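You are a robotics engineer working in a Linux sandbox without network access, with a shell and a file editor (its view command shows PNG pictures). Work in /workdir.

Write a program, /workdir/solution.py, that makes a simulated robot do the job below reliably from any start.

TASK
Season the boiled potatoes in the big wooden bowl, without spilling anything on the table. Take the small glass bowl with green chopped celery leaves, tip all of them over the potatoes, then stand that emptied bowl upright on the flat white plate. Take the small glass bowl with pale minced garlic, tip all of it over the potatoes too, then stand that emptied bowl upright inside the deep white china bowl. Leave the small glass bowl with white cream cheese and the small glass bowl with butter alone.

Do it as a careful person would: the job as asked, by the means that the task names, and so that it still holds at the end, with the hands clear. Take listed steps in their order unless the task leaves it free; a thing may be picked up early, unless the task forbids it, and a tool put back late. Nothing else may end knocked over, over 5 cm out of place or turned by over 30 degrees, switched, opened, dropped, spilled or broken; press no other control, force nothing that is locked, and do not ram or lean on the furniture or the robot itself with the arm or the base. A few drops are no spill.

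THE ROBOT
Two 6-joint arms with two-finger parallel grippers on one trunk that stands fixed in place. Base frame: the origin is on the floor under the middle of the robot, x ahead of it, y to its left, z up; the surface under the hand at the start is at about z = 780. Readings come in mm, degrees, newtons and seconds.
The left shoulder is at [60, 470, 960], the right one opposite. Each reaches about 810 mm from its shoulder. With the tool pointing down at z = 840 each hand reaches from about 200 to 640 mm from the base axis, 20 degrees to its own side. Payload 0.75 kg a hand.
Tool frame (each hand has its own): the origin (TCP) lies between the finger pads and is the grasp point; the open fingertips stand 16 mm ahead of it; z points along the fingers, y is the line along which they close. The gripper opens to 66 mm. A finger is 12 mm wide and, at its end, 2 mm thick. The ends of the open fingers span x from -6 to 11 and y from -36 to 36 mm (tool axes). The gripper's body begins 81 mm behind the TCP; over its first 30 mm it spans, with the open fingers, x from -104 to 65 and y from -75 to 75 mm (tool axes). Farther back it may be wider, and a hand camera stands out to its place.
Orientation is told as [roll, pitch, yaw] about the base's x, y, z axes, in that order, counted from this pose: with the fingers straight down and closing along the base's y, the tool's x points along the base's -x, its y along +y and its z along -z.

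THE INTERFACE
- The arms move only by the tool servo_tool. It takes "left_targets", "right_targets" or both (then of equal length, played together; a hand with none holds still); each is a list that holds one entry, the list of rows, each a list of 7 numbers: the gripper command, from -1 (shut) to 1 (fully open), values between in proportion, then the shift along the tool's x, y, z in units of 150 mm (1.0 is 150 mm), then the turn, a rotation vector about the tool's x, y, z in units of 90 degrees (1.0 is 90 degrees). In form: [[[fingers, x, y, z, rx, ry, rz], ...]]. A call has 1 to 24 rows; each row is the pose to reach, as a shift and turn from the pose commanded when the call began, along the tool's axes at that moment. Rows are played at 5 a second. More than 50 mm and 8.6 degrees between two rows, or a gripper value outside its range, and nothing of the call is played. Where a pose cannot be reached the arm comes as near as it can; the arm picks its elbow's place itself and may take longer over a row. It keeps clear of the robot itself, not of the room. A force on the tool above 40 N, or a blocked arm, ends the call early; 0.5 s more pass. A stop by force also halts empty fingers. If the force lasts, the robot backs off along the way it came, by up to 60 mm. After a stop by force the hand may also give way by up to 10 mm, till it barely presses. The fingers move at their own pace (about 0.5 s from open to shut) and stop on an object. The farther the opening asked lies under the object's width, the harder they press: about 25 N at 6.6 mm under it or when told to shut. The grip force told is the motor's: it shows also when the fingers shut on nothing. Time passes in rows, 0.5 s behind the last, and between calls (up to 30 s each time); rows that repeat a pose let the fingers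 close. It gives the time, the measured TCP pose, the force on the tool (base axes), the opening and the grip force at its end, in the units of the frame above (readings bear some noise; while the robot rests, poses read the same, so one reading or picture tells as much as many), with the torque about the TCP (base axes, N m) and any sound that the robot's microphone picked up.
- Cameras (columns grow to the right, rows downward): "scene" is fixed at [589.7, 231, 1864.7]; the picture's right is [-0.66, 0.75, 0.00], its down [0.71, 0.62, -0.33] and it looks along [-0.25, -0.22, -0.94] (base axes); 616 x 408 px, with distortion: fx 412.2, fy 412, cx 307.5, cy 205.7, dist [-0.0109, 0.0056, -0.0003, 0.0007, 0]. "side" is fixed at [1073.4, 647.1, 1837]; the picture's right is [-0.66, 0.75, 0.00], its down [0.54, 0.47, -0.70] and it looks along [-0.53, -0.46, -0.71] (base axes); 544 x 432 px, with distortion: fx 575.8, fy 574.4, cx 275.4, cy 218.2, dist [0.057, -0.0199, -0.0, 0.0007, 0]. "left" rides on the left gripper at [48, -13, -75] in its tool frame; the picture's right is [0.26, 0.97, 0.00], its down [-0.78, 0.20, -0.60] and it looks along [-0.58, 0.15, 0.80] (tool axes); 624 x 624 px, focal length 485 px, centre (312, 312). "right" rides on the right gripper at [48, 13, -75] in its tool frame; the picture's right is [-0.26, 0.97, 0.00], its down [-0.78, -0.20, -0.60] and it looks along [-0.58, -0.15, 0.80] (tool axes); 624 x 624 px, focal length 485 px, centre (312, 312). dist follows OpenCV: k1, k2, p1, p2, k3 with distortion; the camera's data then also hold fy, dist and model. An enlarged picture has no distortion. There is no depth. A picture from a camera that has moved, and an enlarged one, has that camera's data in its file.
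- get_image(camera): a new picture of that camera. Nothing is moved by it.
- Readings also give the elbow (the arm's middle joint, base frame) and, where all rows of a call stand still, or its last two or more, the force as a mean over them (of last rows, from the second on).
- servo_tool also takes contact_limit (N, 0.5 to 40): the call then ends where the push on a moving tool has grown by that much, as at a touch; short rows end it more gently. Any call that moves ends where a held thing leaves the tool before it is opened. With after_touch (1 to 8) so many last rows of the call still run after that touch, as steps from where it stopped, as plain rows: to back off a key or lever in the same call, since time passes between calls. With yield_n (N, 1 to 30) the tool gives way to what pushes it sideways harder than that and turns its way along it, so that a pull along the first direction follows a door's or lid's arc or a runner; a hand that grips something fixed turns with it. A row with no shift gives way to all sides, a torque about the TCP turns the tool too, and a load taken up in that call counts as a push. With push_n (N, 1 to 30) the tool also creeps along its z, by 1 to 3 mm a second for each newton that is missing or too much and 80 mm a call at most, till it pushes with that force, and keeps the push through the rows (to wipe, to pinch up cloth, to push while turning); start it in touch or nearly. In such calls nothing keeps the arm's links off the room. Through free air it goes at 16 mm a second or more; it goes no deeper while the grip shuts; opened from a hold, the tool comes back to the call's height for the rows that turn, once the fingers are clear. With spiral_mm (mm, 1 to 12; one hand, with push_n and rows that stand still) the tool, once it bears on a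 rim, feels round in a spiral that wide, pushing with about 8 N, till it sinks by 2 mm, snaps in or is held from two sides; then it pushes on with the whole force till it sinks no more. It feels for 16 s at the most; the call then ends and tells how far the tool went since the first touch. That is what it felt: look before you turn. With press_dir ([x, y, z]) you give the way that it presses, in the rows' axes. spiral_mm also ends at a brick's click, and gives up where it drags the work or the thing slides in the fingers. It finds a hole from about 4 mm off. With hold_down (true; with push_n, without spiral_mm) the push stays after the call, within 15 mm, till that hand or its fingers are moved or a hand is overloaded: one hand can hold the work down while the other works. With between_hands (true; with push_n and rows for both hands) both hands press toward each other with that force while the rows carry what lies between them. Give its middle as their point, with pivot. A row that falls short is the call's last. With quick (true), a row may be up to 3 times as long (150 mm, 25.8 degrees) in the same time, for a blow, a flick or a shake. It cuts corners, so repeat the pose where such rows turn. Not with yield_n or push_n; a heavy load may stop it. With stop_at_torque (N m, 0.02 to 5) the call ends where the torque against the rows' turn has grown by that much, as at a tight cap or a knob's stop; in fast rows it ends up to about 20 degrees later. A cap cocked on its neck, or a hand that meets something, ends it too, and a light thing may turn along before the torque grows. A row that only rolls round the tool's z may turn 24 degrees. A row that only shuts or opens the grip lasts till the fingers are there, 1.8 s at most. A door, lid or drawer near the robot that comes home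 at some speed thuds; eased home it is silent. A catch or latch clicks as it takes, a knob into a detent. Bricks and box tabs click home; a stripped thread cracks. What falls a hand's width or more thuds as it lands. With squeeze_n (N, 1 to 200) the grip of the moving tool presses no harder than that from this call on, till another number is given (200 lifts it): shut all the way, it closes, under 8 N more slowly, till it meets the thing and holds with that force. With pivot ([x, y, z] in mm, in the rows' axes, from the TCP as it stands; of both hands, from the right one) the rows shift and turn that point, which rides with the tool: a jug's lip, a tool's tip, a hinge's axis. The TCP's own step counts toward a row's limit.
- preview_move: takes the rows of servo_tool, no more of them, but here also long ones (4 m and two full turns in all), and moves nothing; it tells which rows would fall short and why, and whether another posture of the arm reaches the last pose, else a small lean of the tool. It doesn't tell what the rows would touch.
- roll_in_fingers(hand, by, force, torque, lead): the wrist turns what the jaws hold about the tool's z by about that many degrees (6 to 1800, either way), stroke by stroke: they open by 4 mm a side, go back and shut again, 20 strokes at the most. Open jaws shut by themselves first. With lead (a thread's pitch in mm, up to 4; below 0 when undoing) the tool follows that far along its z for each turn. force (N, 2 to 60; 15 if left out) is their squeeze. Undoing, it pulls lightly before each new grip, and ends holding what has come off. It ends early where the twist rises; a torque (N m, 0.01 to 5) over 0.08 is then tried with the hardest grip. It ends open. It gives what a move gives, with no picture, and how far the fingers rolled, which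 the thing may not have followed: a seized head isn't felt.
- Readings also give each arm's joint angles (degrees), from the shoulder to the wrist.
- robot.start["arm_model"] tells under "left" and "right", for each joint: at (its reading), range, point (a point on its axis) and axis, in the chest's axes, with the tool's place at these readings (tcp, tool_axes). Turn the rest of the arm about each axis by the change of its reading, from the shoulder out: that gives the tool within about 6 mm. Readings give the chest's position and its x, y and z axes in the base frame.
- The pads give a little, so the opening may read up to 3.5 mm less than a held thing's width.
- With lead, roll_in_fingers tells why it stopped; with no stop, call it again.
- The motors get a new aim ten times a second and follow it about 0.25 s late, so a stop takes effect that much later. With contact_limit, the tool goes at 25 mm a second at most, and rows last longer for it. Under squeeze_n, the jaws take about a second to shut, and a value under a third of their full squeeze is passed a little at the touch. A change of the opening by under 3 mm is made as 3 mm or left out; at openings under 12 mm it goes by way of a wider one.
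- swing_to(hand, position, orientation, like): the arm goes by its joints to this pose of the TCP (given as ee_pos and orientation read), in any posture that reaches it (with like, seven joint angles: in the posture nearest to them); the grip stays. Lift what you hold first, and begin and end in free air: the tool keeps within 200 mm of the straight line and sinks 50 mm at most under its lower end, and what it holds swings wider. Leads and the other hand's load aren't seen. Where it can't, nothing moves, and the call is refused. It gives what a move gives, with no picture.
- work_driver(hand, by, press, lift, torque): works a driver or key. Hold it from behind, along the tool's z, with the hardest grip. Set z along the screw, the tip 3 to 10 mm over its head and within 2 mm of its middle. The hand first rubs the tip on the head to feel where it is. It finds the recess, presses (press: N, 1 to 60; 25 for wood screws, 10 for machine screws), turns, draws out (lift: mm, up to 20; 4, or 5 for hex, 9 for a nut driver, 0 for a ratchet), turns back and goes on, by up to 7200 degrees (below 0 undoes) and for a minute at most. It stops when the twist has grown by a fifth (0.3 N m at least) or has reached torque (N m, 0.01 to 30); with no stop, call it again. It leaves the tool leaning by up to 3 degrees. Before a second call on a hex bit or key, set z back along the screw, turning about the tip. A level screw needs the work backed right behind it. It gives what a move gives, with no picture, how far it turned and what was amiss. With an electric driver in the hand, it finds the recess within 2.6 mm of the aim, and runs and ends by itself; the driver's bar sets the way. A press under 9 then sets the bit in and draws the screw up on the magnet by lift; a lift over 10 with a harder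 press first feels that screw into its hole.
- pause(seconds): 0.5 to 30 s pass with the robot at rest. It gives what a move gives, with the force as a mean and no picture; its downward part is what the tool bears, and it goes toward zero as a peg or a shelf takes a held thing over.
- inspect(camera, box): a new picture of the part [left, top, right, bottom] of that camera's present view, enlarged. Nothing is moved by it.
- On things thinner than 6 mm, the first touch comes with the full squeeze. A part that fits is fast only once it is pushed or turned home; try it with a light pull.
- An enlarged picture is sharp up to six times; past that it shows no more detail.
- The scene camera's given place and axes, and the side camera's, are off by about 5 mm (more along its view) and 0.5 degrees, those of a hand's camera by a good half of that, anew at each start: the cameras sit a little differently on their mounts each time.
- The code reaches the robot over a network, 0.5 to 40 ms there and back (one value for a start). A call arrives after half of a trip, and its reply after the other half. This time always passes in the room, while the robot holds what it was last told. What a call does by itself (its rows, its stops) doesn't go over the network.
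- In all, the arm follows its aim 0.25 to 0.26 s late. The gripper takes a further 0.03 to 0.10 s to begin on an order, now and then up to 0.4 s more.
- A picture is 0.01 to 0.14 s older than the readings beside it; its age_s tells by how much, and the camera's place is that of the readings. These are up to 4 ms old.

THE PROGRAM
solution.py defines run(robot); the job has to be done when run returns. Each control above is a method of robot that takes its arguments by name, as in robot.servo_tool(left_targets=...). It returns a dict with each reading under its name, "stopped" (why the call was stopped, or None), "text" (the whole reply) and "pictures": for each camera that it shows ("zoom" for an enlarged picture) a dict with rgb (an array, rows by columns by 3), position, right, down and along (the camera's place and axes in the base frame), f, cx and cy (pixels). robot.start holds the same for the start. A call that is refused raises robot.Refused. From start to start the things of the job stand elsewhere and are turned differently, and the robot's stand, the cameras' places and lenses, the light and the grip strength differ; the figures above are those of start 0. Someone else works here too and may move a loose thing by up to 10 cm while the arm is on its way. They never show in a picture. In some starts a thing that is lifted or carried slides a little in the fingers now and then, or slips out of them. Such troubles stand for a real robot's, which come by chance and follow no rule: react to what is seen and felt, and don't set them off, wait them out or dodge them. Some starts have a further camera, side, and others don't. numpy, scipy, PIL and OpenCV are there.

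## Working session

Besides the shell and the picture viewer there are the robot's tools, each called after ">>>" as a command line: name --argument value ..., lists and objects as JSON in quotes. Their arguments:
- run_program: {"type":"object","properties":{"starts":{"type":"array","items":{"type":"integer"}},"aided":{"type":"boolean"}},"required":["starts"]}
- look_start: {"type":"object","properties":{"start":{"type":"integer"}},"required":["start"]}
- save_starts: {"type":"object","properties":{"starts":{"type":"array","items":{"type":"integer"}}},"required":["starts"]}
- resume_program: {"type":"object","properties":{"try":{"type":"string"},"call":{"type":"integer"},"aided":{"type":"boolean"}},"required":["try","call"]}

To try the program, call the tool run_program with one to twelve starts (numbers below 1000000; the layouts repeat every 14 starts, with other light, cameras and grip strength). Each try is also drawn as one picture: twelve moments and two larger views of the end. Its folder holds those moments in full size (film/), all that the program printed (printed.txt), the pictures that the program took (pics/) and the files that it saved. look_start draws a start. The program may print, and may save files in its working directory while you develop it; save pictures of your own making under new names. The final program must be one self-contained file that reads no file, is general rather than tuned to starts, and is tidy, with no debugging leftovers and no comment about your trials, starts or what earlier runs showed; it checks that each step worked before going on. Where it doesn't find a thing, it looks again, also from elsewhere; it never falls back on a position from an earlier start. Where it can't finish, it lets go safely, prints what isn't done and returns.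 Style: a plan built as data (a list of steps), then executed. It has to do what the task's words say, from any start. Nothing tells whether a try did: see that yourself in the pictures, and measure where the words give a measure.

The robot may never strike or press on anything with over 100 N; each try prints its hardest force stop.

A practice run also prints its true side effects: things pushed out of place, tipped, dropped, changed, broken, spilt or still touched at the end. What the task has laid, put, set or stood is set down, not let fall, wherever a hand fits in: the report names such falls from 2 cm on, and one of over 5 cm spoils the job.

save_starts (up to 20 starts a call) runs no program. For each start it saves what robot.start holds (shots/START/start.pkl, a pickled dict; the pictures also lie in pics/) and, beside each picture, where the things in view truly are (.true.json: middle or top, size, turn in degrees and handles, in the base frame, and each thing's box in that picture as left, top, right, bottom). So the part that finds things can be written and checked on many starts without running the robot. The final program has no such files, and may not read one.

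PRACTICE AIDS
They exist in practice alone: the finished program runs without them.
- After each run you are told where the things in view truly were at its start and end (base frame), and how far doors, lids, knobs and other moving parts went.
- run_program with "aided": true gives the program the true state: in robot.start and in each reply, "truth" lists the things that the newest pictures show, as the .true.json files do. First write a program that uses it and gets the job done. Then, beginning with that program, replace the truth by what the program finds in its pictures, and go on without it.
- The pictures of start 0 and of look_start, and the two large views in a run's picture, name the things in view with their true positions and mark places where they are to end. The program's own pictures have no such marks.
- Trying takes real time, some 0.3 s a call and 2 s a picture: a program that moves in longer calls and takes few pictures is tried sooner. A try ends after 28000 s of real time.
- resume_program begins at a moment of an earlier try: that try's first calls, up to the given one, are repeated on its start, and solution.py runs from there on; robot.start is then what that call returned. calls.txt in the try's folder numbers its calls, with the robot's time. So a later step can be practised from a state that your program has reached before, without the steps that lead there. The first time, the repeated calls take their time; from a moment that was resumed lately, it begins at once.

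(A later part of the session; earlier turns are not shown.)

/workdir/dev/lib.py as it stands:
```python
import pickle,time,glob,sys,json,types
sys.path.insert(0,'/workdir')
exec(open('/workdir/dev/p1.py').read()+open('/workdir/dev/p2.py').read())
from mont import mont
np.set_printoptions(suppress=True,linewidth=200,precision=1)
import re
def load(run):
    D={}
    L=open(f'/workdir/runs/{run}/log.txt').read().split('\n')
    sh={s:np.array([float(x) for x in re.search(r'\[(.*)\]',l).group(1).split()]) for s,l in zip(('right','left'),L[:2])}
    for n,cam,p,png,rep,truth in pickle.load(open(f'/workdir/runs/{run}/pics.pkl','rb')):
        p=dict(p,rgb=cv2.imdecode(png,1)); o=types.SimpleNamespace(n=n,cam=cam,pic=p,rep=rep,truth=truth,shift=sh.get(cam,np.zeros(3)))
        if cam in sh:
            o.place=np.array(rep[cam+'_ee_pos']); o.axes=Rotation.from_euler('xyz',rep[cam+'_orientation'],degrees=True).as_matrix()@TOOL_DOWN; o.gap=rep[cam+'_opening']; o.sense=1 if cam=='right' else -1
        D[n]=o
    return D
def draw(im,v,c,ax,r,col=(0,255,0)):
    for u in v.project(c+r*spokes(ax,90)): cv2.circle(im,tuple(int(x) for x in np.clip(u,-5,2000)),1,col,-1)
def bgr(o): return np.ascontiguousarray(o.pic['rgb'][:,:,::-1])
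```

```bash
cd /workdir; cmp solution.py dev/final_113.py && echo same; cat dev/specks.py | head -40; cat dev/stray.py | head -30; cat dev/empty.py | head -30; ls runs/113_start148 runs/113_start148/pics runs/113_start148/film
```

```text
same
exec(open('/workdir/dev/lib.py').read())
def pic(f):
    j=json.load(open(f[:-4]+'.json')); j['rgb']=cv2.imread(f)[:,:,::-1]
    return j
def green(I):
    t=np.log(cv2.GaussianBlur(I,(0,0),1.2)+6); y=t[...,1]-t[...,2]-np.maximum(t[...,0]-t[...,1],0)
    return y-cv2.GaussianBlur(y,(0,0),7)
ims=[]
for run in sys.argv[1:]:
    F=sorted(glob.glob(f'/workdir/runs/{run}/pics/*_scene.png')); a,b=View(pic(F[1])),View(pic(F[-1]))
    sc,w=match_vessel(a,WOOD,np.array([480,20,WOOD.rim_z]),520)
    c=at_height(w,TABLE)+[70,-90,0]
    g,B,valid=b.plan(c,330,1.5); A=a.plan(c,330,1.5)[1]
    d=green(B)-np.maximum(cv2.dilate(green(A),np.ones((3,3))),0)
    wood=cv2.dilate(cv2.morphologyEx(colour_mask('brown',A,a.white).astype(np.uint8),cv2.MORPH_OPEN,np.ones((5,5))),np.ones((7,7)))>0
    ok=valid&~wood&(apart(g,w)>150)&(cv2.erode(B.mean(-1),np.ones((15,15)))>35)&(g[...,1]>w[1]-405)&(g[...,0]>w[0]-235)
    n,lab,st,ce=cv2.connectedComponentsWithStats(((d>0.07)&ok).astype(np.uint8))
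    found=[]
    for i in range(1,n):
        x,y=ce[i].astype(int); s=d[lab==i].max()
        if st[i,4]>=4 and st[i,4]<70 and s>0.085:
            found.append(((g[y,x]-w)[:2].round().tolist(),round(float(s),2)))
            P=[np.pad(I,((20,20),(20,20),(0,0)))[y:y+40,x:x+40] for I in (A,B)]
            im=cv2.resize((255*(np.hstack(P)/255.)**0.8).astype(np.uint8)[:,:,::-1],None,fx=2.5,fy=2.5); cv2.putText(im,run.replace('start',''),(2,12),0,0.45,(0,0,255),1); ims.append(im)
    print(run,found)
if ims: cv2.imwrite('/workdir/tmp/a.png',mont(ims,6))
exec(open('/workdir/dev/lib.py').read())
def pic(f):
    j=json.load(open(f[:-4]+'.json')); j['rgb']=cv2.imread(f)[:,:,::-1]
    return j
ims=[]
for run in sys.argv[1:]:
    F=sorted(glob.glob(f'/workdir/runs/{run}/pics/*_scene.png')); a,b=View(pic(F[1])),View(pic(F[-1]))
    sc,w=match_vessel(b,WOOD,np.array([480,20,WOOD.rim_z]),520)
    c=at_height(w,TABLE)+[-20,20,0]
    A,B=[v.plan(c,400,1.4)[1][130:-110].transpose(1,0,2)[::1] if 0 else v.plan(c,400,1.4)[1][:,110:-110] for v in (a,b)]
    A=A*B.mean((0,1))/A.mean((0,1))
    d=np.abs(cv2.GaussianBlur(np.sqrt(A+5)-np.sqrt(B+5),(0,0),1.5)-cv2.GaussianBlur(np.sqrt(A+5)-np.sqrt(B+5),(0,0),8)).max(-1)
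    im=(255*(B/255.)**0.8).astype(np.uint8)[:,:,::-1].copy()
    e=cv2.dilate((d>0.55).astype(np.uint8),np.ones((9,9),np.uint8)); cs,_=cv2.findContours(e,cv2.RETR_EXTERNAL,cv2.CHAIN_APPROX_SIMPLE); cv2.drawContours(im,cs,-1,(255,0,255),1)
    cv2.putText(im,run[9:],(5,18),0,0.6,(0,0,255),2); ims.append(im)
cv2.imwrite('/workdir/tmp/a.png',mont(ims,6))
exec(open('/workdir/dev/lib.py').read())
ims=[]
for run in sys.argv[1:]:
    for side in ('right','left'):
        F=sorted(glob.glob(f'/workdir/runs/{run}/pics/*_{side}.png'))
        im=cv2.imread(F[-1])[20:380,130:490]
        im=(255*(im/255.)**0.8).astype(np.uint8)
        im=cv2.resize(im,(320,320),interpolation=cv2.INTER_AREA)
        cv2.putText(im,run[9:]+side[0],(5,18),0,0.6,(0,0,255),2); ims.append(im)
cv2.imwrite('/workdir/tmp/b.png',mont(ims,6))
runs/113_start148:
calls.txt
film
film.png
pics
printed.txt
solution.py

runs/113_start148/film:
00_0s.png
01_11s.png
02_29s.png
03_40s.png
04_61s.png
05_80s.png
06_94s.png
07_112s.png
08_139s.png
09_155s.png
10_172s.png
11_173s.png

runs/113_start148/pics:
000_left.json
000_left.png
000_right.json
000_right.png
000_scene.json
000_scene.png
000_side.json
000_side.png
004_scene.json
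004_scene.png
005_scene.json
005_scene.png
006_zoom.json
006_zoom.png
007_zoom.json
007_zoom.png
011_right.json
011_right.png
015_right.json
015_right.png
018_right.json
018_right.png
028_right.json
028_right.png
029_scene.json
029_scene.png
041_right.json
041_right.png
042_right.json
042_right.png
044_right.json
044_right.png
046_right.json
046_right.png
048_right.json
048_right.png
062_right.json
062_right.png
066_scene.json
066_scene.png
067_scene.json
067_scene.png
068_zoom.json
068_zoom.png
069_zoom.json
069_zoom.png
073_left.json
073_left.png
077_left.json
077_left.png
080_left.json
080_left.png
087_left.json
087_left.png
088_scene.json
088_scene.png
099_left.json
099_left.png
100_left.json
100_left.png
102_left.json
102_left.png
104_left.json
104_left.png
106_left.json
106_left.png
119_left.json
119_left.png
123_scene.json
123_scene.png
124_scene.json
124_scene.png
125_zoom.json
125_zoom.png
126_scene.json
126_scene.png
127_scene.json
127_scene.png
128_zoom.json
128_zoom.png
```

```bash
cd /workdir; R=$(for s in $(seq 148 159); do echo 113_start$s; done); rm -f tmp/a.png; python3 dev/specks.py $R; [ -f tmp/a.png ] && cp tmp/a.png tmp/specks.png; python3 dev/empty.py $R; python3 dev/stray.py $R; ls -la tmp/*.png | head
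```

```text
113_start148 []
113_start149 []
113_start150 []
113_start151 []
113_start152 []
113_start153 [([127.0, -142.0], 0.09)]
113_start154 []
113_start155 []
113_start156 []
113_start157 []
113_start158 []
113_start159 []
-rw-r--r-- 1 agent agent 3572134 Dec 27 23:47 tmp/a.png
-rw-r--r-- 1 agent agent 3287349 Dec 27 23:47 tmp/b.png
-rw-r--r-- 1 agent agent  405488 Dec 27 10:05 tmp/m.png
-rw-r--r-- 1 agent agent 2295036 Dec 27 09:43 tmp/scene_a.png
-rw-r--r-- 1 agent agent 3159541 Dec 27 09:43 tmp/scene_b.png
-rw-r--r-- 1 agent agent   19227 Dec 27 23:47 tmp/specks.png
```

View /workdir/tmp/b.png

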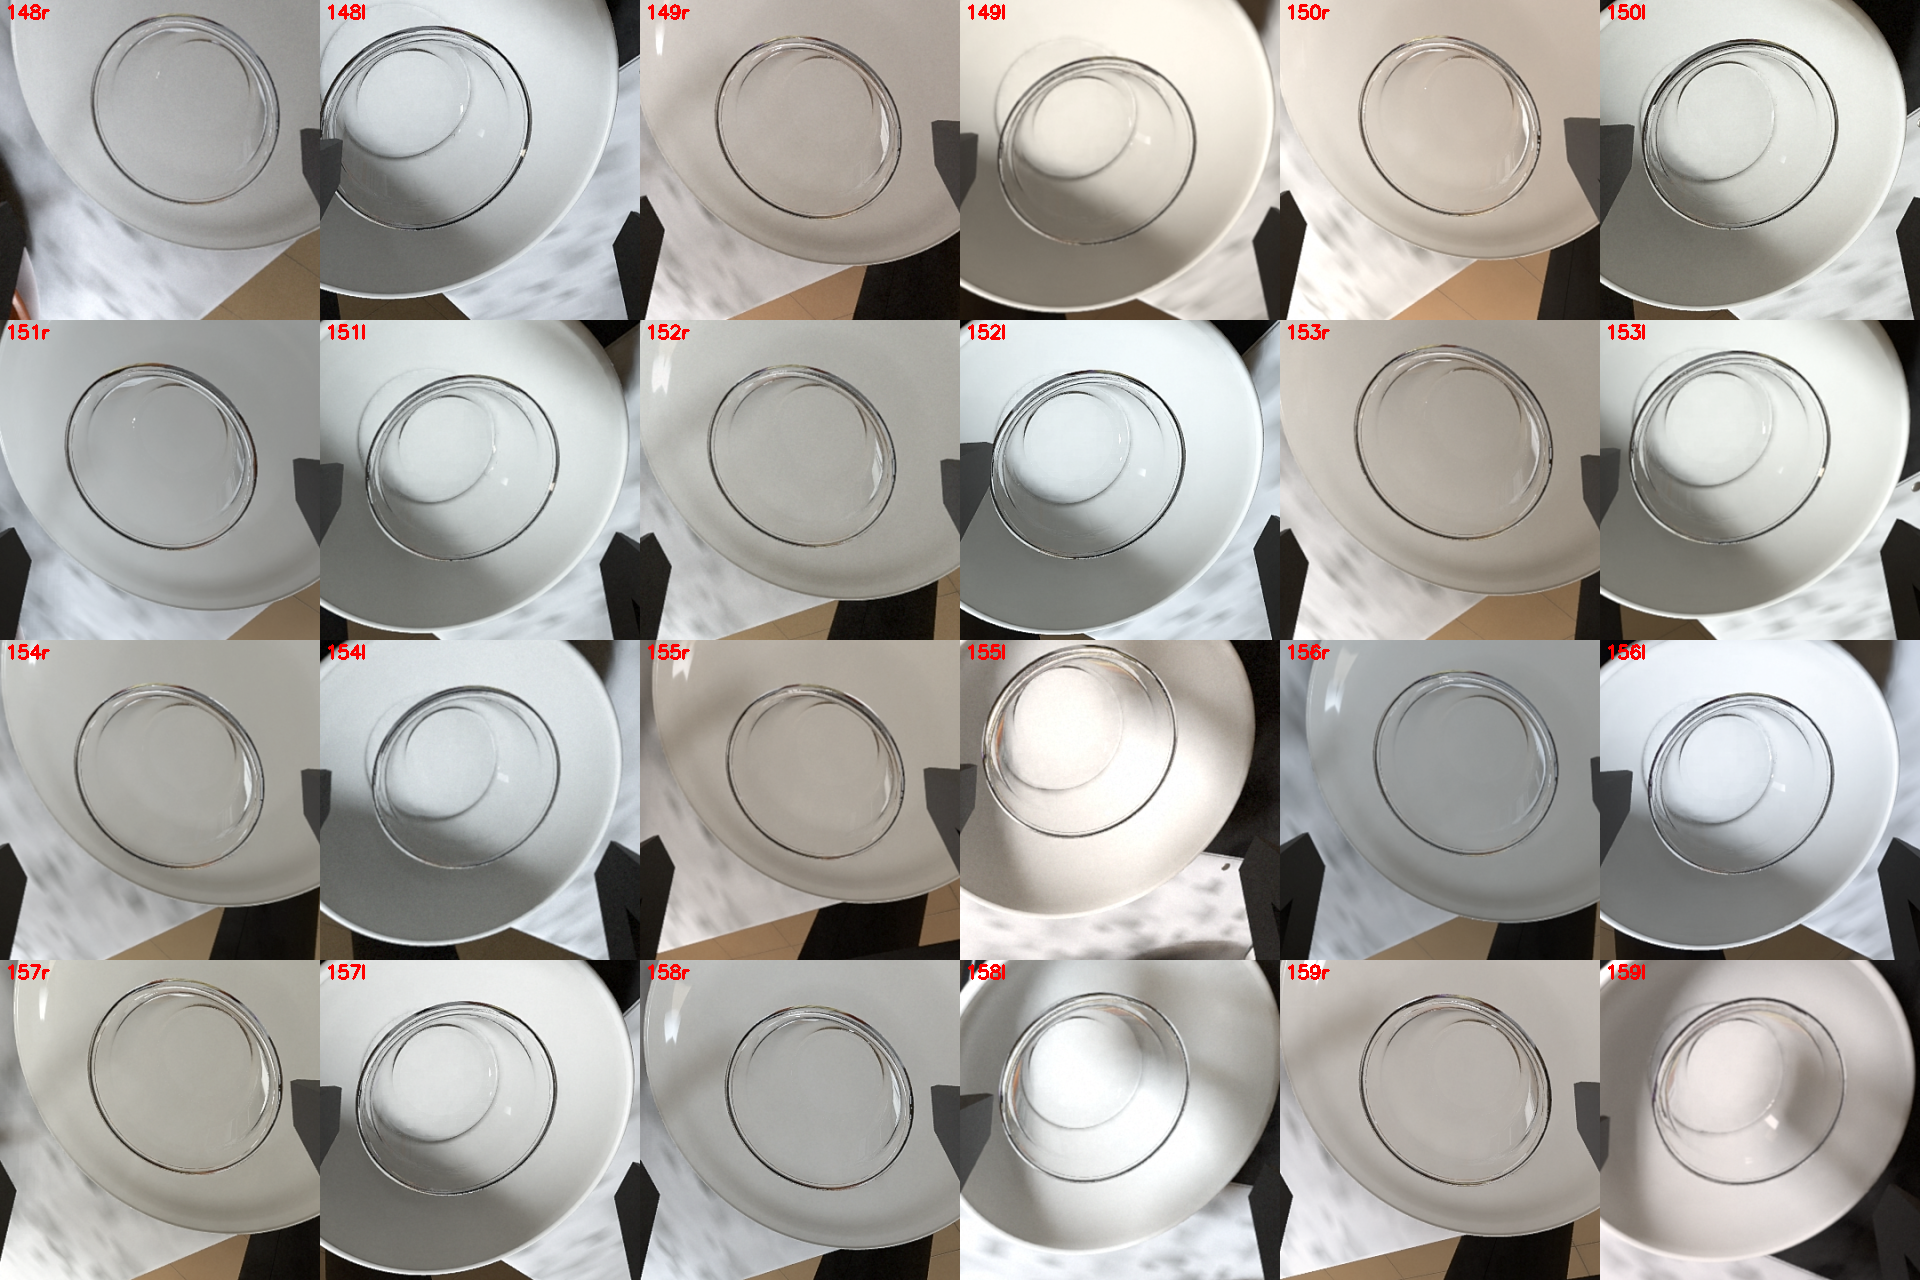

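View /workdir/tmp/a.png

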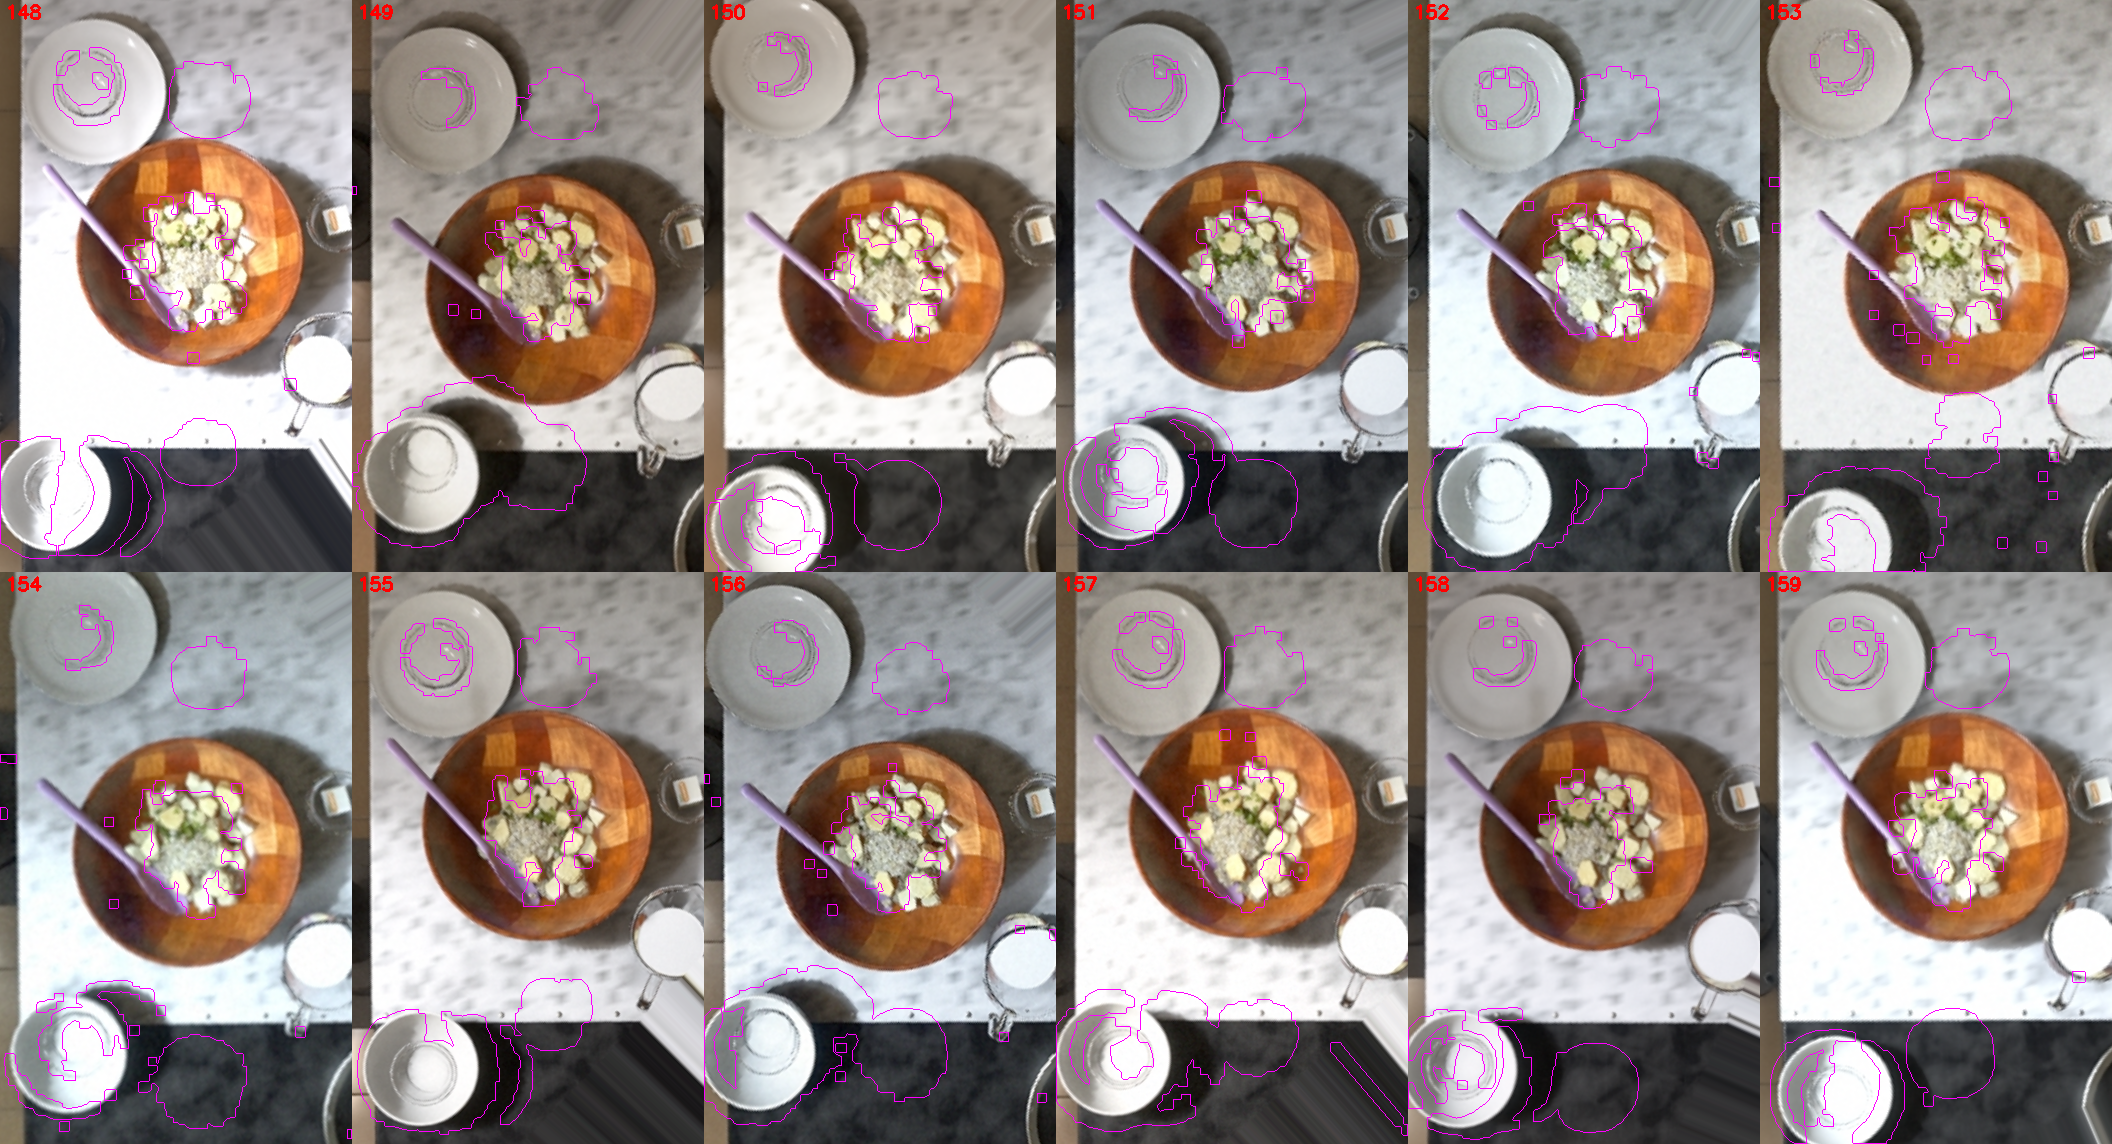

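View /workdir/tmp/specks.png

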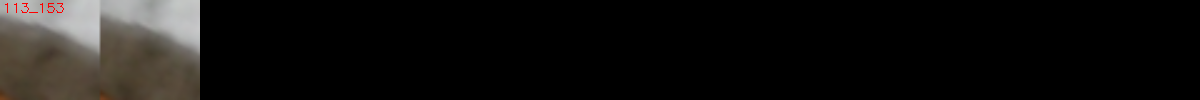

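>>> run_program --starts '[160,161,162,163,164,165,166,167,168,169,170,171]'

```text
start 160: the program ran to its end; ended at 172 s after 108 calls; force stops 0; side effects: none; picture: runs/114_start160/film.png
truly, at the start (base frame, mm): small glass bowl middle [550.0, -180.0, 801.0], turned -90.0 degrees; wooden bowl middle [530.0, 50.0, 822.0], turned -90.0 degrees; side plate middle [395.0, -190.0, 790.0], turned -90.0 degrees; small glass bowl middle [534.0, 372.0, 801.0], turned -26.0 degrees; serving dish middle [361.0, 325.0, 814.0], turned -64.0 degrees; serving spoon middle [434.0, 46.0, 845.0], turned -134.0 degrees; potato piece middle [457.0, 61.0, 798.0], turned -89.0 degrees; potato piece middle [471.0, 75.0, 795.0], turned -89.0 degrees; potato piece middle [481.0, 48.0, 815.0], turned -97.0 degrees; potato piece middle [487.0, -9.0, 800.0], turned -90.0 degrees; potato piece middle [520.0, 95.0, 814.0], turned -86.0 degrees; potato piece middle [473.0, 31.0, 798.0], turned -93.0 degrees; potato piece middle [504.0, -25.0, 801.0], turned -92.0 degrees; potato piece middle [509.0, 10.0, 814.0], turned -89.0 degrees; potato piece middle [502.0, 74.0, 797.0], turned -91.0 degrees; potato piece middle [513.0, 50.0, 811.0], turned -85.0 degrees
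truly, at the end (base frame, mm): small glass bowl middle [397.0, -196.0, 807.0], turned -67.0 degrees; wooden bowl middle [530.0, 50.0, 822.0], turned -90.0 degrees; side plate middle [395.0, -190.0, 790.0], turned -90.0 degrees; small glass bowl middle [354.0, 323.0, 809.0], turned -49.0 degrees; serving dish middle [353.0, 330.0, 814.0], turned -65.0 degrees; dish cloth middle [601.0, -651.0, 769.0], its own corners [[434.0, -523.0, 769.0], [471.0, -807.0, 769.0], [759.0, -775.0, 769.0], [721.0, -490.0, 770.0]], 100% lying open; teaspoon middle [620.0, 750.0, 787.0], turned -78.0 degrees
truly, parts that move: kitchen scale tare button slides from 0 (shut) to 2 (open) mm: -0 at the start, -0 to -0 on the way, -0 at the end
Both bowls are emptied over the potatoes and stand in their places.

start 161: the program ran to its end; ended at 167 s after 105 calls; force stops 0; side effects: none; picture: runs/114_start161/film.png
truly, at the start (base frame, mm): small glass bowl middle [600.0, -230.0, 801.0], turned -90.0 degrees; wooden bowl middle [580.0, 0.0, 822.0], turned -90.0 degrees; side plate middle [445.0, -240.0, 790.0], turned -90.0 degrees; small glass bowl middle [588.0, 363.0, 801.0], turned -141.0 degrees; serving dish middle [407.0, 279.0, 814.0], turned -162.0 degrees; serving spoon middle [484.0, -4.0, 845.0], turned -134.0 degrees; potato piece middle [507.0, 11.0, 798.0], turned -89.0 degrees; potato piece middle [521.0, 25.0, 795.0], turned -89.0 degrees; potato piece middle [531.0, -2.0, 815.0], turned -97.0 degrees; potato piece middle [523.0, -19.0, 798.0], turned -93.0 degrees; potato piece middle [570.0, 45.0, 814.0], turned -86.0 degrees; potato piece middle [552.0, 24.0, 797.0], turned -91.0 degrees; potato piece middle [563.0, 0.0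, 811.0], turned -85.0 degrees; potato piece middle [548.0, -21.0, 794.0], turned -89.0 degrees; potato piece middle [559.0, -40.0, 814.0], turned -89.0 degrees
truly, at the end (base frame, mm): small glass bowl middle [436.0, -251.0, 807.0], turned -86.0 degrees; wooden bowl middle [580.0, 0.0, 822.0], turned -90.0 degrees; side plate middle [445.0, -240.0, 790.0], turned -90.0 degrees; small glass bowl middle [408.0, 265.0, 809.0], turned -164.0 degrees; serving dish middle [410.0, 274.0, 814.0], turned -161.0 degrees; teaspoon middle [670.0, 700.0, 787.0], turned -78.0 degrees; dish cloth middle [651.0, -701.0, 769.0], its own corners [[484.0, -573.0, 769.0], [521.0, -857.0, 769.0], [809.0, -825.0, 769.0], [771.0, -540.0, 770.0]], 100% lying open
truly, parts that move: kitchen scale tare button slides from 0 (shut) to 2 (open) mm: -0 at the start, -0 to -0 on the way, -0 at the end
Both bowls are emptied over the potatoes and stand in their places.

start 162: the program ran to its end; ended at 215 s after 144 calls; force stops 0; side effects: none; picture: runs/114_start162/film.png
truly, at the start (base frame, mm): small glass bowl middle [600.0, -180.0, 801.0], turned -90.0 degrees; wooden bowl middle [580.0, 50.0, 822.0], turned -90.0 degrees; side plate middle [445.0, -190.0, 790.0], turned -90.0 degrees; small glass bowl middle [593.0, 293.0, 801.0], turned -13.0 degrees; serving dish middle [410.0, 364.0, 814.0], turned 73.0 degrees; serving spoon middle [484.0, 46.0, 845.0], turned -134.0 degrees; potato piece middle [507.0, 61.0, 798.0], turned -89.0 degrees; potato piece middle [531.0, 48.0, 815.0], turned -97.0 degrees; potato piece middle [521.0, 75.0, 795.0], turned -89.0 degrees; potato piece middle [570.0, 95.0, 814.0], turned -86.0 degrees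; potato piece middle [523.0, 31.0, 798.0], turned -93.0 degrees; potato piece middle [552.0, 74.0, 797.0], turned -91.0 degrees; potato piece middle [563.0, 50.0, 811.0], turned -85.0 degrees; potato piece middle [537.0, -9.0, 800.0], turned -90.0 degrees; potato piece middle [559.0, 10.0, 814.0], turned -89.0 degrees; potato piece middle [548.0, 29.0, 794.0], turned -89.0 degrees
truly, at the end (base frame, mm): small glass bowl middle [443.0, -189.0, 807.0], turned -83.0 degrees; wooden bowl middle [580.0, 50.0, 822.0], turned -90.0 degrees; side plate middle [445.0, -190.0, 790.0], turned -90.0 degrees; small glass bowl middle [413.0, 359.0, 809.0], turned -27.0 degrees; serving dish middle [406.0, 365.0, 814.0], turned 74.0 degrees; dish cloth middle [651.0, -651.0, 769.0], its own corners [[484.0, -523.0, 769.0], [521.0, -807.0, 769.0], [809.0, -775.0, 769.0], [771.0, -490.0, 770.0]], 100% lying open; teaspoon middle [670.0, 750.0, 787.0], turned -78.0 degrees
Trouble: the garlic bowl has slid in the fingers.
Both bowls are emptied over the potatoes and stand in their places.

start 163: the program ran to its end; ended at 171 s after 107 calls; force stops 0; side effects: none; picture: runs/114_start163/film.png
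truly, at the start (base frame, mm): small glass bowl middle [550.0, -230.0, 801.0], turned -90.0 degrees; wooden bowl middle [530.0, 0.0, 822.0], turned -90.0 degrees; side plate middle [395.0, -240.0, 790.0], turned -90.0 degrees; small glass bowl middle [530.0, 257.0, 801.0], turned 130.0 degrees; serving dish middle [380.0, 240.0, 814.0], turned -90.0 degrees; serving spoon middle [434.0, -4.0, 845.0], turned -134.0 degrees; potato piece middle [481.0, -3.0, 815.0], turned -97.0 degrees; potato piece middle [457.0, 11.0, 798.0], turned -89.0 degrees; potato piece middle [487.0, -60.0, 800.0], turned -90.0 degrees; potato piece middle [472.0, -20.0, 798.0], turned -93.0 degrees; potato piece middle [509.0, -40.0, 814.0], turned -89.0 degrees; potato piece middle [504.0, -75.0, 801.0], turned -92.0 degrees; potato piece middle [494.0, -38.0, 794.0], turned -98.0 degrees; potato piece middle [471.0, 25.0, 795.0], turned -89.0 degrees; potato piece middle [498.0, -22.0, 794.0], turned -89.0 degrees; potato piece middle [531.0, -61.0, 814.0], turned -83.0 degrees
truly, at the end (base frame, mm): small glass bowl middle [391.0, -240.0, 807.0], turned -65.0 degrees; wooden bowl middle [530.0, 0.0, 822.0], turned -90.0 degrees; side plate middle [395.0, -240.0, 790.0], turned -90.0 degrees; small glass bowl middle [372.0, 236.0, 809.0], turned 123.0 degrees; serving dish middle [374.0, 245.0, 814.0], turned -91.0 degrees; teaspoon middle [620.0, 700.0, 787.0], turned -78.0 degrees; dish cloth middle [601.0, -701.0, 769.0], its own corners [[434.0, -573.0, 769.0], [471.0, -858.0, 769.0], [759.0, -825.0, 769.0], [721.0, -540.0, 770.0]], 100% lying open
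truly, parts that move: salt spout flap turns from 0 (shut) to 55 (open) degrees: -0 at the start, -0 to -0 on the way, -0 at the end
Both bowls are emptied over the potatoes and stand in their places.

start 164: the program ran to its end; ended at 167 s after 107 calls; force stops 0; side effects: none; picture: runs/114_start164/film.png
truly, at the start (base frame, mm): small glass bowl middle [600.0, -230.0, 801.0], turned -90.0 degrees; wooden bowl middle [580.0, 0.0, 822.0], turned -90.0 degrees; side plate middle [426.0, -287.0, 790.0], turned -102.0 degrees; small glass bowl middle [584.0, 313.0, 801.0], turned 74.0 degrees; serving dish middle [417.0, 321.0, 814.0], turned 1.0 degrees; serving spoon middle [484.0, -4.0, 845.0], turned -134.0 degrees; potato piece middle [507.0, 11.0, 798.0], turned -89.0 degrees; potato piece middle [521.0, 25.0, 795.0], turned -89.0 degrees; potato piece middle [531.0, -2.0, 815.0], turned -97.0 degrees; potato piece middle [523.0, -19.0, 798.0], turned -93.0 degrees; potato piece middle [532.0, 5.0, 796.0], turned -92.0 degrees; potato piece middle [570.0, 45.0, 814.0], turned -86.0 degrees; potato piece middle [552.0, 24.0, 797.0], turned -91.0 degrees; potato piece middle [563.0, 0.0, 811.0], turned -85.0 degrees; potato piece middle [548.0, -21.0, 794.0], turned -89.0 degrees; potato piece middle [559.0, -40.0, 814.0], turned -89.0 degrees
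truly, at the end (base frame, mm): small glass bowl middle [425.0, -288.0, 807.0], turned -73.0 degrees; wooden bowl middle [580.0, 0.0, 822.0], turned -90.0 degrees; side plate middle [426.0, -287.0, 790.0], turned -102.0 degrees; small glass bowl middle [425.0, 321.0, 809.0], turned 79.0 degrees; serving dish middle [417.0, 323.0, 814.0], turned 3.0 degrees; teaspoon middle [670.0, 700.0, 787.0], turned -78.0 degrees; dish cloth middle [651.0, -701.0, 769.0], its own corners [[484.0, -573.0, 769.0], [521.0, -857.0, 769.0], [809.0, -825.0, 769.0], [771.0, -540.0, 770.0]], 100% lying open
truly, parts that move: kitchen scale tare button slides from 0 (shut) to 2 (open) mm: -0 at the start, -0 to -0 on the way, -0 at the end
Both bowls are emptied over the potatoes and stand in their places.

start 165: the program ran to its end; ended at 178 s after 117 calls; force stops 0; side effects: serving dish was pushed out of place; picture: runs/114_start165/film.png
truly, at the start (base frame, mm): small glass bowl middle [600.0, -180.0, 801.0], turned -90.0 degrees; wooden bowl middle [580.0, 50.0, 822.0], turned -90.0 degrees; side plate middle [445.0, -190.0, 790.0], turned -90.0 degrees; small glass bowl middle [590.0, 359.0, 801.0], turned -176.0 degrees; serving dish middle [428.0, 317.0, 814.0], turned -56.0 degrees; serving spoon middle [484.0, 46.0, 845.0], turned -134.0 degrees; potato piece middle [507.0, 61.0, 798.0], turned -89.0 degrees; dish cloth middle [651.0, -651.0, 769.0], its own corners [[484.0, -523.0, 769.0], [521.0, -807.0, 769.0], [809.0, -775.0, 769.0], [771.0, -490.0, 770.0]], 100% lying open; potato piece middle [521.0, 75.0, 795.0], turned -89.0 degrees; potato piece middle [531.0, 48.0, 815.0], turned -97.0 degrees
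truly, at the end (base frame, mm): small glass bowl middle [453.0, -203.0, 807.0], turned -80.0 degrees; wooden bowl middle [580.0, 50.0, 822.0], turned -90.0 degrees; side plate middle [445.0, -190.0, 790.0], turned -90.0 degrees; small glass bowl middle [419.0, 377.0, 809.0], turned 172.0 degrees; serving dish middle [413.0, 384.0, 814.0], turned -53.0 degrees; dish cloth middle [651.0, -651.0, 769.0], its own corners [[484.0, -523.0, 769.0], [521.0, -807.0, 769.0], [809.0, -775.0, 769.0], [771.0, -490.0, 770.0]], 100% lying open
Trouble: the china bowl wasn't where it had been seen.
Both bowls are emptied over the potatoes and stand in their places.

start 166: the program ran to its end; ended at 174 s after 109 calls; force stops 0; side effects: none; picture: runs/114_start166/film.png
truly, at the start (base frame, mm): small glass bowl middle [550.0, -230.0, 801.0], turned -90.0 degrees; wooden bowl middle [530.0, 0.0, 822.0], turned -90.0 degrees; side plate middle [395.0, -240.0, 790.0], turned -90.0 degrees; small glass bowl middle [540.0, 230.0, 801.0], turned -90.0 degrees; serving dish middle [402.0, 280.0, 814.0], turned -88.0 degrees; serving spoon middle [434.0, -4.0, 845.0], turned -134.0 degrees; potato piece middle [457.0, 11.0, 798.0], turned -89.0 degrees; potato piece middle [481.0, -2.0, 815.0], turned -97.0 degrees; potato piece middle [487.0, -59.0, 800.0], turned -90.0 degrees; potato piece middle [473.0, -19.0, 798.0], turned -93.0 degrees; potato piece middle [509.0, -40.0, 814.0], turned -89.0 degrees; potato piece middle [504.0, -75.0, 801.0], turned -92.0 degrees; potato piece middle [494.0, -38.0, 794.0], turned -98.0 degrees; potato piece middle [482.0, 5.0, 796.0], turned -92.0 degrees; potato piece middle [471.0, 25.0, 795.0], turned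 -89.0 degrees; potato piece middle [498.0, -21.0, 794.0], turned -89.0 degrees
truly, at the end (base frame, mm): small glass bowl middle [396.0, -245.0, 807.0], turned -69.0 degrees; wooden bowl middle [530.0, 0.0, 822.0], turned -90.0 degrees; side plate middle [395.0, -240.0, 790.0], turned -90.0 degrees; small glass bowl middle [393.0, 288.0, 809.0], turned -69.0 degrees; serving dish middle [390.0, 290.0, 814.0], turned -89.0 degrees; dish cloth middle [601.0, -701.0, 769.0], its own corners [[434.0, -573.0, 769.0], [471.0, -857.0, 769.0], [759.0, -825.0, 769.0], [721.0, -540.0, 770.0]], 100% lying open; teaspoon middle [620.0, 700.0, 787.0], turned -78.0 degrees
truly, parts that move: kitchen scale tare button slides from 0 (shut) to 2 (open) mm: -0 at the start, -0 to -0 on the way, -0 at the end; salt spout flap turns from 0 (shut) to 55 (open) degrees: -0 at the start, -0 to -0 on the way, -0 at the end
Both bowls are emptied over the potatoes and stand in their places.

start 167: the program ran to its end; ended at 174 s after 108 calls; force stops 0; side effects: none; picture: runs/114_start167/film.png
truly, at the start (base frame, mm): small glass bowl middle [600.0, -180.0, 801.0], turned -90.0 degrees; wooden bowl middle [580.0, 50.0, 822.0], turned -90.0 degrees; side plate middle [425.0, -238.0, 790.0], turned -100.0 degrees; small glass bowl middle [590.0, 264.0, 801.0], turned -170.0 degrees; serving dish middle [426.0, 400.0, 814.0], turned -78.0 degrees; serving spoon middle [484.0, 46.0, 845.0], turned -134.0 degrees; potato piece middle [507.0, 61.0, 798.0], turned -89.0 degrees; potato piece middle [537.0, -9.0, 800.0], turned -90.0 degrees; potato piece middle [523.0, 31.0, 798.0], turned -93.0 degrees; potato piece middle [531.0, 48.0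, 815.0], turned -97.0 degrees; potato piece middle [521.0, 75.0, 795.0], turned -89.0 degrees; potato piece middle [554.0, -25.0, 801.0], turned -92.0 degrees; potato piece middle [559.0, 10.0, 814.0], turned -89.0 degrees; potato piece middle [544.0, 12.0, 794.0], turned -98.0 degrees; potato piece middle [570.0, 95.0, 814.0], turned -86.0 degrees; potato piece middle [548.0, 29.0, 794.0], turned -89.0 degrees
truly, at the end (base frame, mm): small glass bowl middle [425.0, -239.0, 807.0], turned -74.0 degrees; wooden bowl middle [580.0, 50.0, 822.0], turned -90.0 degrees; side plate middle [425.0, -238.0, 790.0], turned -99.0 degrees; small glass bowl middle [427.0, 397.0, 809.0], turned 165.0 degrees; serving dish middle [420.0, 403.0, 814.0], turned -77.0 degrees; dish cloth middle [651.0, -651.0, 769.0], its own corners [[484.0, -523.0, 769.0], [521.0, -807.0, 769.0], [809.0, -775.0, 769.0], [771.0, -490.0, 770.0]], 100% lying open; teaspoon middle [670.0, 750.0, 787.0], turned -78.0 degrees
Both bowls are emptied over the potatoes and stand in their places.

start 168: the program ran to its end; ended at 173 s after 108 calls; force stops 0; side effects: none; picture: runs/114_start168/film.png
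truly, at the start (base frame, mm): small glass bowl middle [550.0, -230.0, 801.0], turned -90.0 degrees; wooden bowl middle [530.0, 0.0, 822.0], turned -90.0 degrees; side plate middle [388.0, -296.0, 790.0], turned 93.0 degrees; small glass bowl middle [541.0, 316.0, 801.0], turned -7.0 degrees; serving dish middle [371.0, 265.0, 814.0], turned 61.0 degrees; serving spoon middle [434.0, -4.0, 845.0], turned -134.0 degrees; potato piece middle [457.0, 11.0, 798.0], turned -89.0 degrees; potato piece middle [481.0, -3.0, 815.0], turned -97.0 degrees; potato piece middle [471.0, 25.0, 795.0], turned -89.0 degrees; potato piece middle [472.0, -20.0, 798.0], turned -93.0 degrees; potato piece middle [520.0, 45.0, 814.0], turned -86.0 degrees; potato piece middle [502.0, 24.0, 797.0], turned -91.0 degrees; potato piece middle [513.0, 0.0, 811.0], turned -85.0 degrees; potato piece middle [487.0, -60.0, 800.0], turned -90.0 degrees; potato piece middle [509.0, -40.0, 814.0], turned -89.0 degrees; potato piece middle [498.0, -22.0, 794.0], turned -89.0 degrees
truly, at the end (base frame, mm): small glass bowl middle [385.0, -284.0, 807.0], turned -65.0 degrees; wooden bowl middle [530.0, 0.0, 822.0], turned -90.0 degrees; side plate middle [388.0, -296.0, 790.0], turned 93.0 degrees; small glass bowl middle [376.0, 257.0, 809.0], turned -33.0 degrees; serving dish middle [371.0, 265.0, 814.0], turned 63.0 degrees; teaspoon middle [620.0, 700.0, 787.0], turned -78.0 degrees; dish cloth middle [601.0, -701.0, 769.0], its own corners [[434.0, -573.0, 769.0], [471.0, -858.0, 769.0], [759.0, -825.0, 769.0], [721.0, -540.0, 770.0]], 100% lying open
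Both bowls are emptied over the potatoes and stand in their places.

start 169: the program ran to its end; ended at 173 s after 105 calls; force stops 0; side effects: none; picture: runs/114_start169/film.png
truly, at the start (base frame, mm): small glass bowl middle [500.0, -230.0, 801.0], turned -90.0 degrees; wooden bowl middle [480.0, 0.0, 822.0], turned -90.0 degrees; side plate middle [345.0, -240.0, 790.0], turned -90.0 degrees; small glass bowl middle [490.0, 230.0, 801.0], turned -90.0 degrees; serving dish middle [330.0, 312.0, 814.0], turned -25.0 degrees; serving spoon middle [384.0, -4.0, 845.0], turned -134.0 degrees; potato piece middle [407.0, 11.0, 798.0], turned -89.0 degrees; potato piece middle [437.0, -60.0, 800.0], turned -90.0 degrees; potato piece middle [431.0, -3.0, 815.0], turned -97.0 degrees; potato piece middle [422.0, -20.0, 798.0], turned -93.0 degrees; potato piece middle [459.0, -40.0, 814.0], turned -89.0 degrees; potato piece middle [454.0, -75.0, 801.0], turned -92.0 degrees; potato piece middle [421.0, 25.0, 795.0], turned -89.0 degrees; potato piece middle [470.0, 45.0, 814.0], turned -86.0 degrees; potato piece middle [444.0, -38.0, 794.0], turned -98.0 degrees; potato piece middle [481.0, -61.0, 814.0], turned -83.0 degrees
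truly, at the end (base frame, mm): small glass bowl middle [347.0, -234.0, 807.0], turned -53.0 degrees; wooden bowl middle [480.0, 0.0, 822.0], turned -90.0 degrees; side plate middle [345.0, -240.0, 790.0], turned -90.0 degrees; small glass bowl middle [319.0, 324.0, 809.0], turned -3.0 degrees; serving dish middle [315.0, 316.0, 814.0], turned -25.0 degrees; dish cloth middle [551.0, -701.0, 769.0], its own corners [[384.0, -573.0, 769.0], [421.0, -858.0, 769.0], [709.0, -825.0, 769.0], [671.0, -540.0, 770.0]], 100% lying open
truly, parts that move: kitchen scale tare button slides from 0 (shut) to 2 (open) mm: -0 at the start, -0 to -0 on the way, -0 at the end; salt spout flap turns from 0 (shut) to 55 (open) degrees: -0 at the start, -0 to -0 on the way, -0 at the end
Both bowls are emptied over the potatoes and stand in their places.

start 170: the program ran to its end; ended at 174 s after 106 calls; force stops 0; side effects: none; picture: runs/114_start170/film.png
truly, at the start (base frame, mm): small glass bowl middle [550.0, -230.0, 801.0], turned -90.0 degrees; wooden bowl middle [530.0, 0.0, 822.0], turned -90.0 degrees; side plate middle [372.0, -261.0, 790.0], turned -90.0 degrees; small glass bowl middle [543.0, 277.0, 801.0], turned -84.0 degrees; serving dish middle [358.0, 255.0, 814.0], turned 161.0 degrees; serving spoon middle [434.0, -4.0, 845.0], turned -134.0 degrees; potato piece middle [457.0, 11.0, 798.0], turned -89.0 degrees; potato piece middle [481.0, -3.0, 815.0], turned -97.0 degrees; potato piece middle [471.0, 25.0, 795.0], turned -89.0 degrees; potato piece middle [472.0, -20.0, 798.0], turned -93.0 degrees; potato piece middle [482.0, 5.0, 796.0], turned -92.0 degrees; potato piece middle [520.0, 45.0, 814.0], turned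 -86.0 degrees; potato piece middle [502.0, 24.0, 797.0], turned -91.0 degrees; potato piece middle [513.0, 0.0, 811.0], turned -85.0 degrees; potato piece middle [509.0, -40.0, 814.0], turned -89.0 degrees; potato piece middle [487.0, -60.0, 800.0], turned -90.0 degrees
truly, at the end (base frame, mm): small glass bowl middle [378.0, -267.0, 807.0], turned -62.0 degrees; wooden bowl middle [530.0, 0.0, 822.0], turned -90.0 degrees; side plate middle [372.0, -261.0, 790.0], turned -90.0 degrees; small glass bowl middle [365.0, 255.0, 809.0], turned -115.0 degrees; serving dish middle [357.0, 257.0, 814.0], turned 163.0 degrees; teaspoon middle [620.0, 700.0, 787.0], turned -78.0 degrees; dish cloth middle [601.0, -701.0, 769.0], its own corners [[434.0, -573.0, 769.0], [471.0, -858.0, 769.0], [759.0, -825.0, 769.0], [721.0, -540.0, 770.0]], 100% lying open
truly, parts that move: kitchen scale tare button slides from 0 (shut) to 2 (open) mm: -0 at the start, -0 to -0 on the way, -0 at the end
Both bowls are emptied over the potatoes and stand in their places.

start 171: the program ran to its end; ended at 175 s after 107 calls; force stops 0; side effects: none; picture: runs/114_start171/film.png
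truly, at the start (base frame, mm): small glass bowl middle [550.0, -230.0, 801.0], turned -90.0 degrees; wooden bowl middle [530.0, 0.0, 822.0], turned -90.0 degrees; side plate middle [395.0, -240.0, 790.0], turned -90.0 degrees; small glass bowl middle [545.0, 264.0, 801.0], turned 3.0 degrees; serving dish middle [366.0, 296.0, 814.0], turned -111.0 degrees; serving spoon middle [434.0, -4.0, 845.0], turned -134.0 degrees; potato piece middle [457.0, 11.0, 798.0], turned -89.0 degrees; potato piece middle [471.0, 25.0, 795.0], turned -89.0 degrees; potato piece middle [481.0, -3.0, 815.0], turned -97.0 degrees; potato piece middle [520.0, 45.0, 814.0], turned -86.0 degrees; potato piece middle [487.0, -60.0, 800.0], turned -90.0 degrees; potato piece middle [472.0, -20.0, 798.0], turned -93.0 degrees; potato piece middle [509.0, -40.0, 814.0], turned -89.0 degrees; potato piece middle [504.0, -75.0, 801.0], turned -92.0 degrees; potato piece middle [482.0, 5.0, 796.0], turned -92.0 degrees; potato piece middle [502.0, 24.0, 797.0], turned -91.0 degrees
truly, at the end (base frame, mm): small glass bowl middle [399.0, -249.0, 807.0], turned -67.0 degrees; wooden bowl middle [530.0, 0.0, 822.0], turned -90.0 degrees; side plate middle [395.0, -240.0, 790.0], turned -90.0 degrees; small glass bowl middle [368.0, 306.0, 809.0], turned -9.0 degrees; serving dish middle [364.0, 303.0, 814.0], turned -108.0 degrees; dish cloth middle [601.0, -701.0, 769.0], its own corners [[434.0, -573.0, 769.0], [471.0, -858.0, 769.0], [759.0, -825.0, 769.0], [721.0, -540.0, 770.0]], 100% lying open; teaspoon middle [620.0, 700.0, 787.0], turned -78.0 degrees
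truly, parts that move: kitchen scale tare button slides from 0 (shut) to 2 (open) mm: -0 at the start, -0 to -0 on the way, -0 at the end; salt spout flap turns from 0 (shut) to 55 (open) degrees: -0 at the start, -0 to -0 on the way, -0 at the end
Both bowls are emptied over the potatoes and stand in their places.
```

```bash
cd /workdir; cut -c1-150 runs/114_start165/calls.txt | sed -n 48,100p; ls runs/114_start165/pics | grep png | tr '\n' ' '; ls runs/114_start165/film
```

```text
48 76.5 s servo_tool
49 78.6 s servo_tool
50 79.9 s servo_tool
51 79.9 s get_image
52 86.0 s servo_tool
53 88.3 s servo_tool
54 88.3 s get_image
55 89.2 s get_image
56 89.2 s inspect
57 89.3 s inspect
58 94.8 s servo_tool
59 96.7 s servo_tool
60 96.7 s get_image
61 99.5 s servo_tool
62 100.2 s servo_tool
63 100.3 s get_image
64 101.3 s servo_tool
65 102.5 s servo_tool
66 102.5 s get_image
67 104.4 s servo_tool
68 105.1 s servo_tool
69 105.8 s servo_tool
70 107.9 s servo_tool
71 114.3 s servo_tool
72 114.3 s get_image
73 114.4 s get_image
74 119.8 s servo_tool
75 125.2 s servo_tool
76 128.3 s servo_tool
77 130.6 s servo_tool
78 135.9 s servo_tool
79 141.1 s servo_tool
80 144.3 s servo_tool
81 144.3 s get_image
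82 144.3 s get_image
83 148.0 s servo_tool
84 148.0 s get_image
85 148.1 s get_image
86 150.8 s servo_tool
87 150.8 s get_image
88 150.9 s get_image
89 152.5 s servo_tool
90 152.5 s get_image
91 153.7 s servo_tool
92 153.7 s get_image
93 154.7 s servo_tool
94 154.7 s get_image
95 155.6 s servo_tool
96 156.3 s servo_tool
97 157.0 s servo_tool
98 157.7 s servo_tool
99 158.5 s servo_tool
100 159.2 s servo_tool
000_left.png 000_right.png 000_scene.png 000_side.png 004_scene.png 005_scene.png 006_zoom.png 007_zoom.png 011_right.png 015_right.png 018_right.png 028_right.png 029_scene.png 041_right.png 042_right.png 044_right.png 046_right.png 048_right.png 062_right.png 066_scene.png 067_scene.png 068_zoom.png 069_zoom.png 073_left.png 077_left.png 080_left.png 088_left.png 089_scene.png 100_left.png 101_left.png 103_left.png 104_scene.png 106_left.png 107_left.png 109_left.png 111_left.png 113_left.png 130_left.png 134_scene.png 135_scene.png 136_zoom.png 137_scene.png 138_scene.png 139_zoom.png 00_0s.png
01_8s.png
02_26s.png
03_42s.png
04_65s.png
05_86s.png
06_100s.png
07_114s.png
08_144s.png
09_165s.png
10_177s.png
11_178s.png
```

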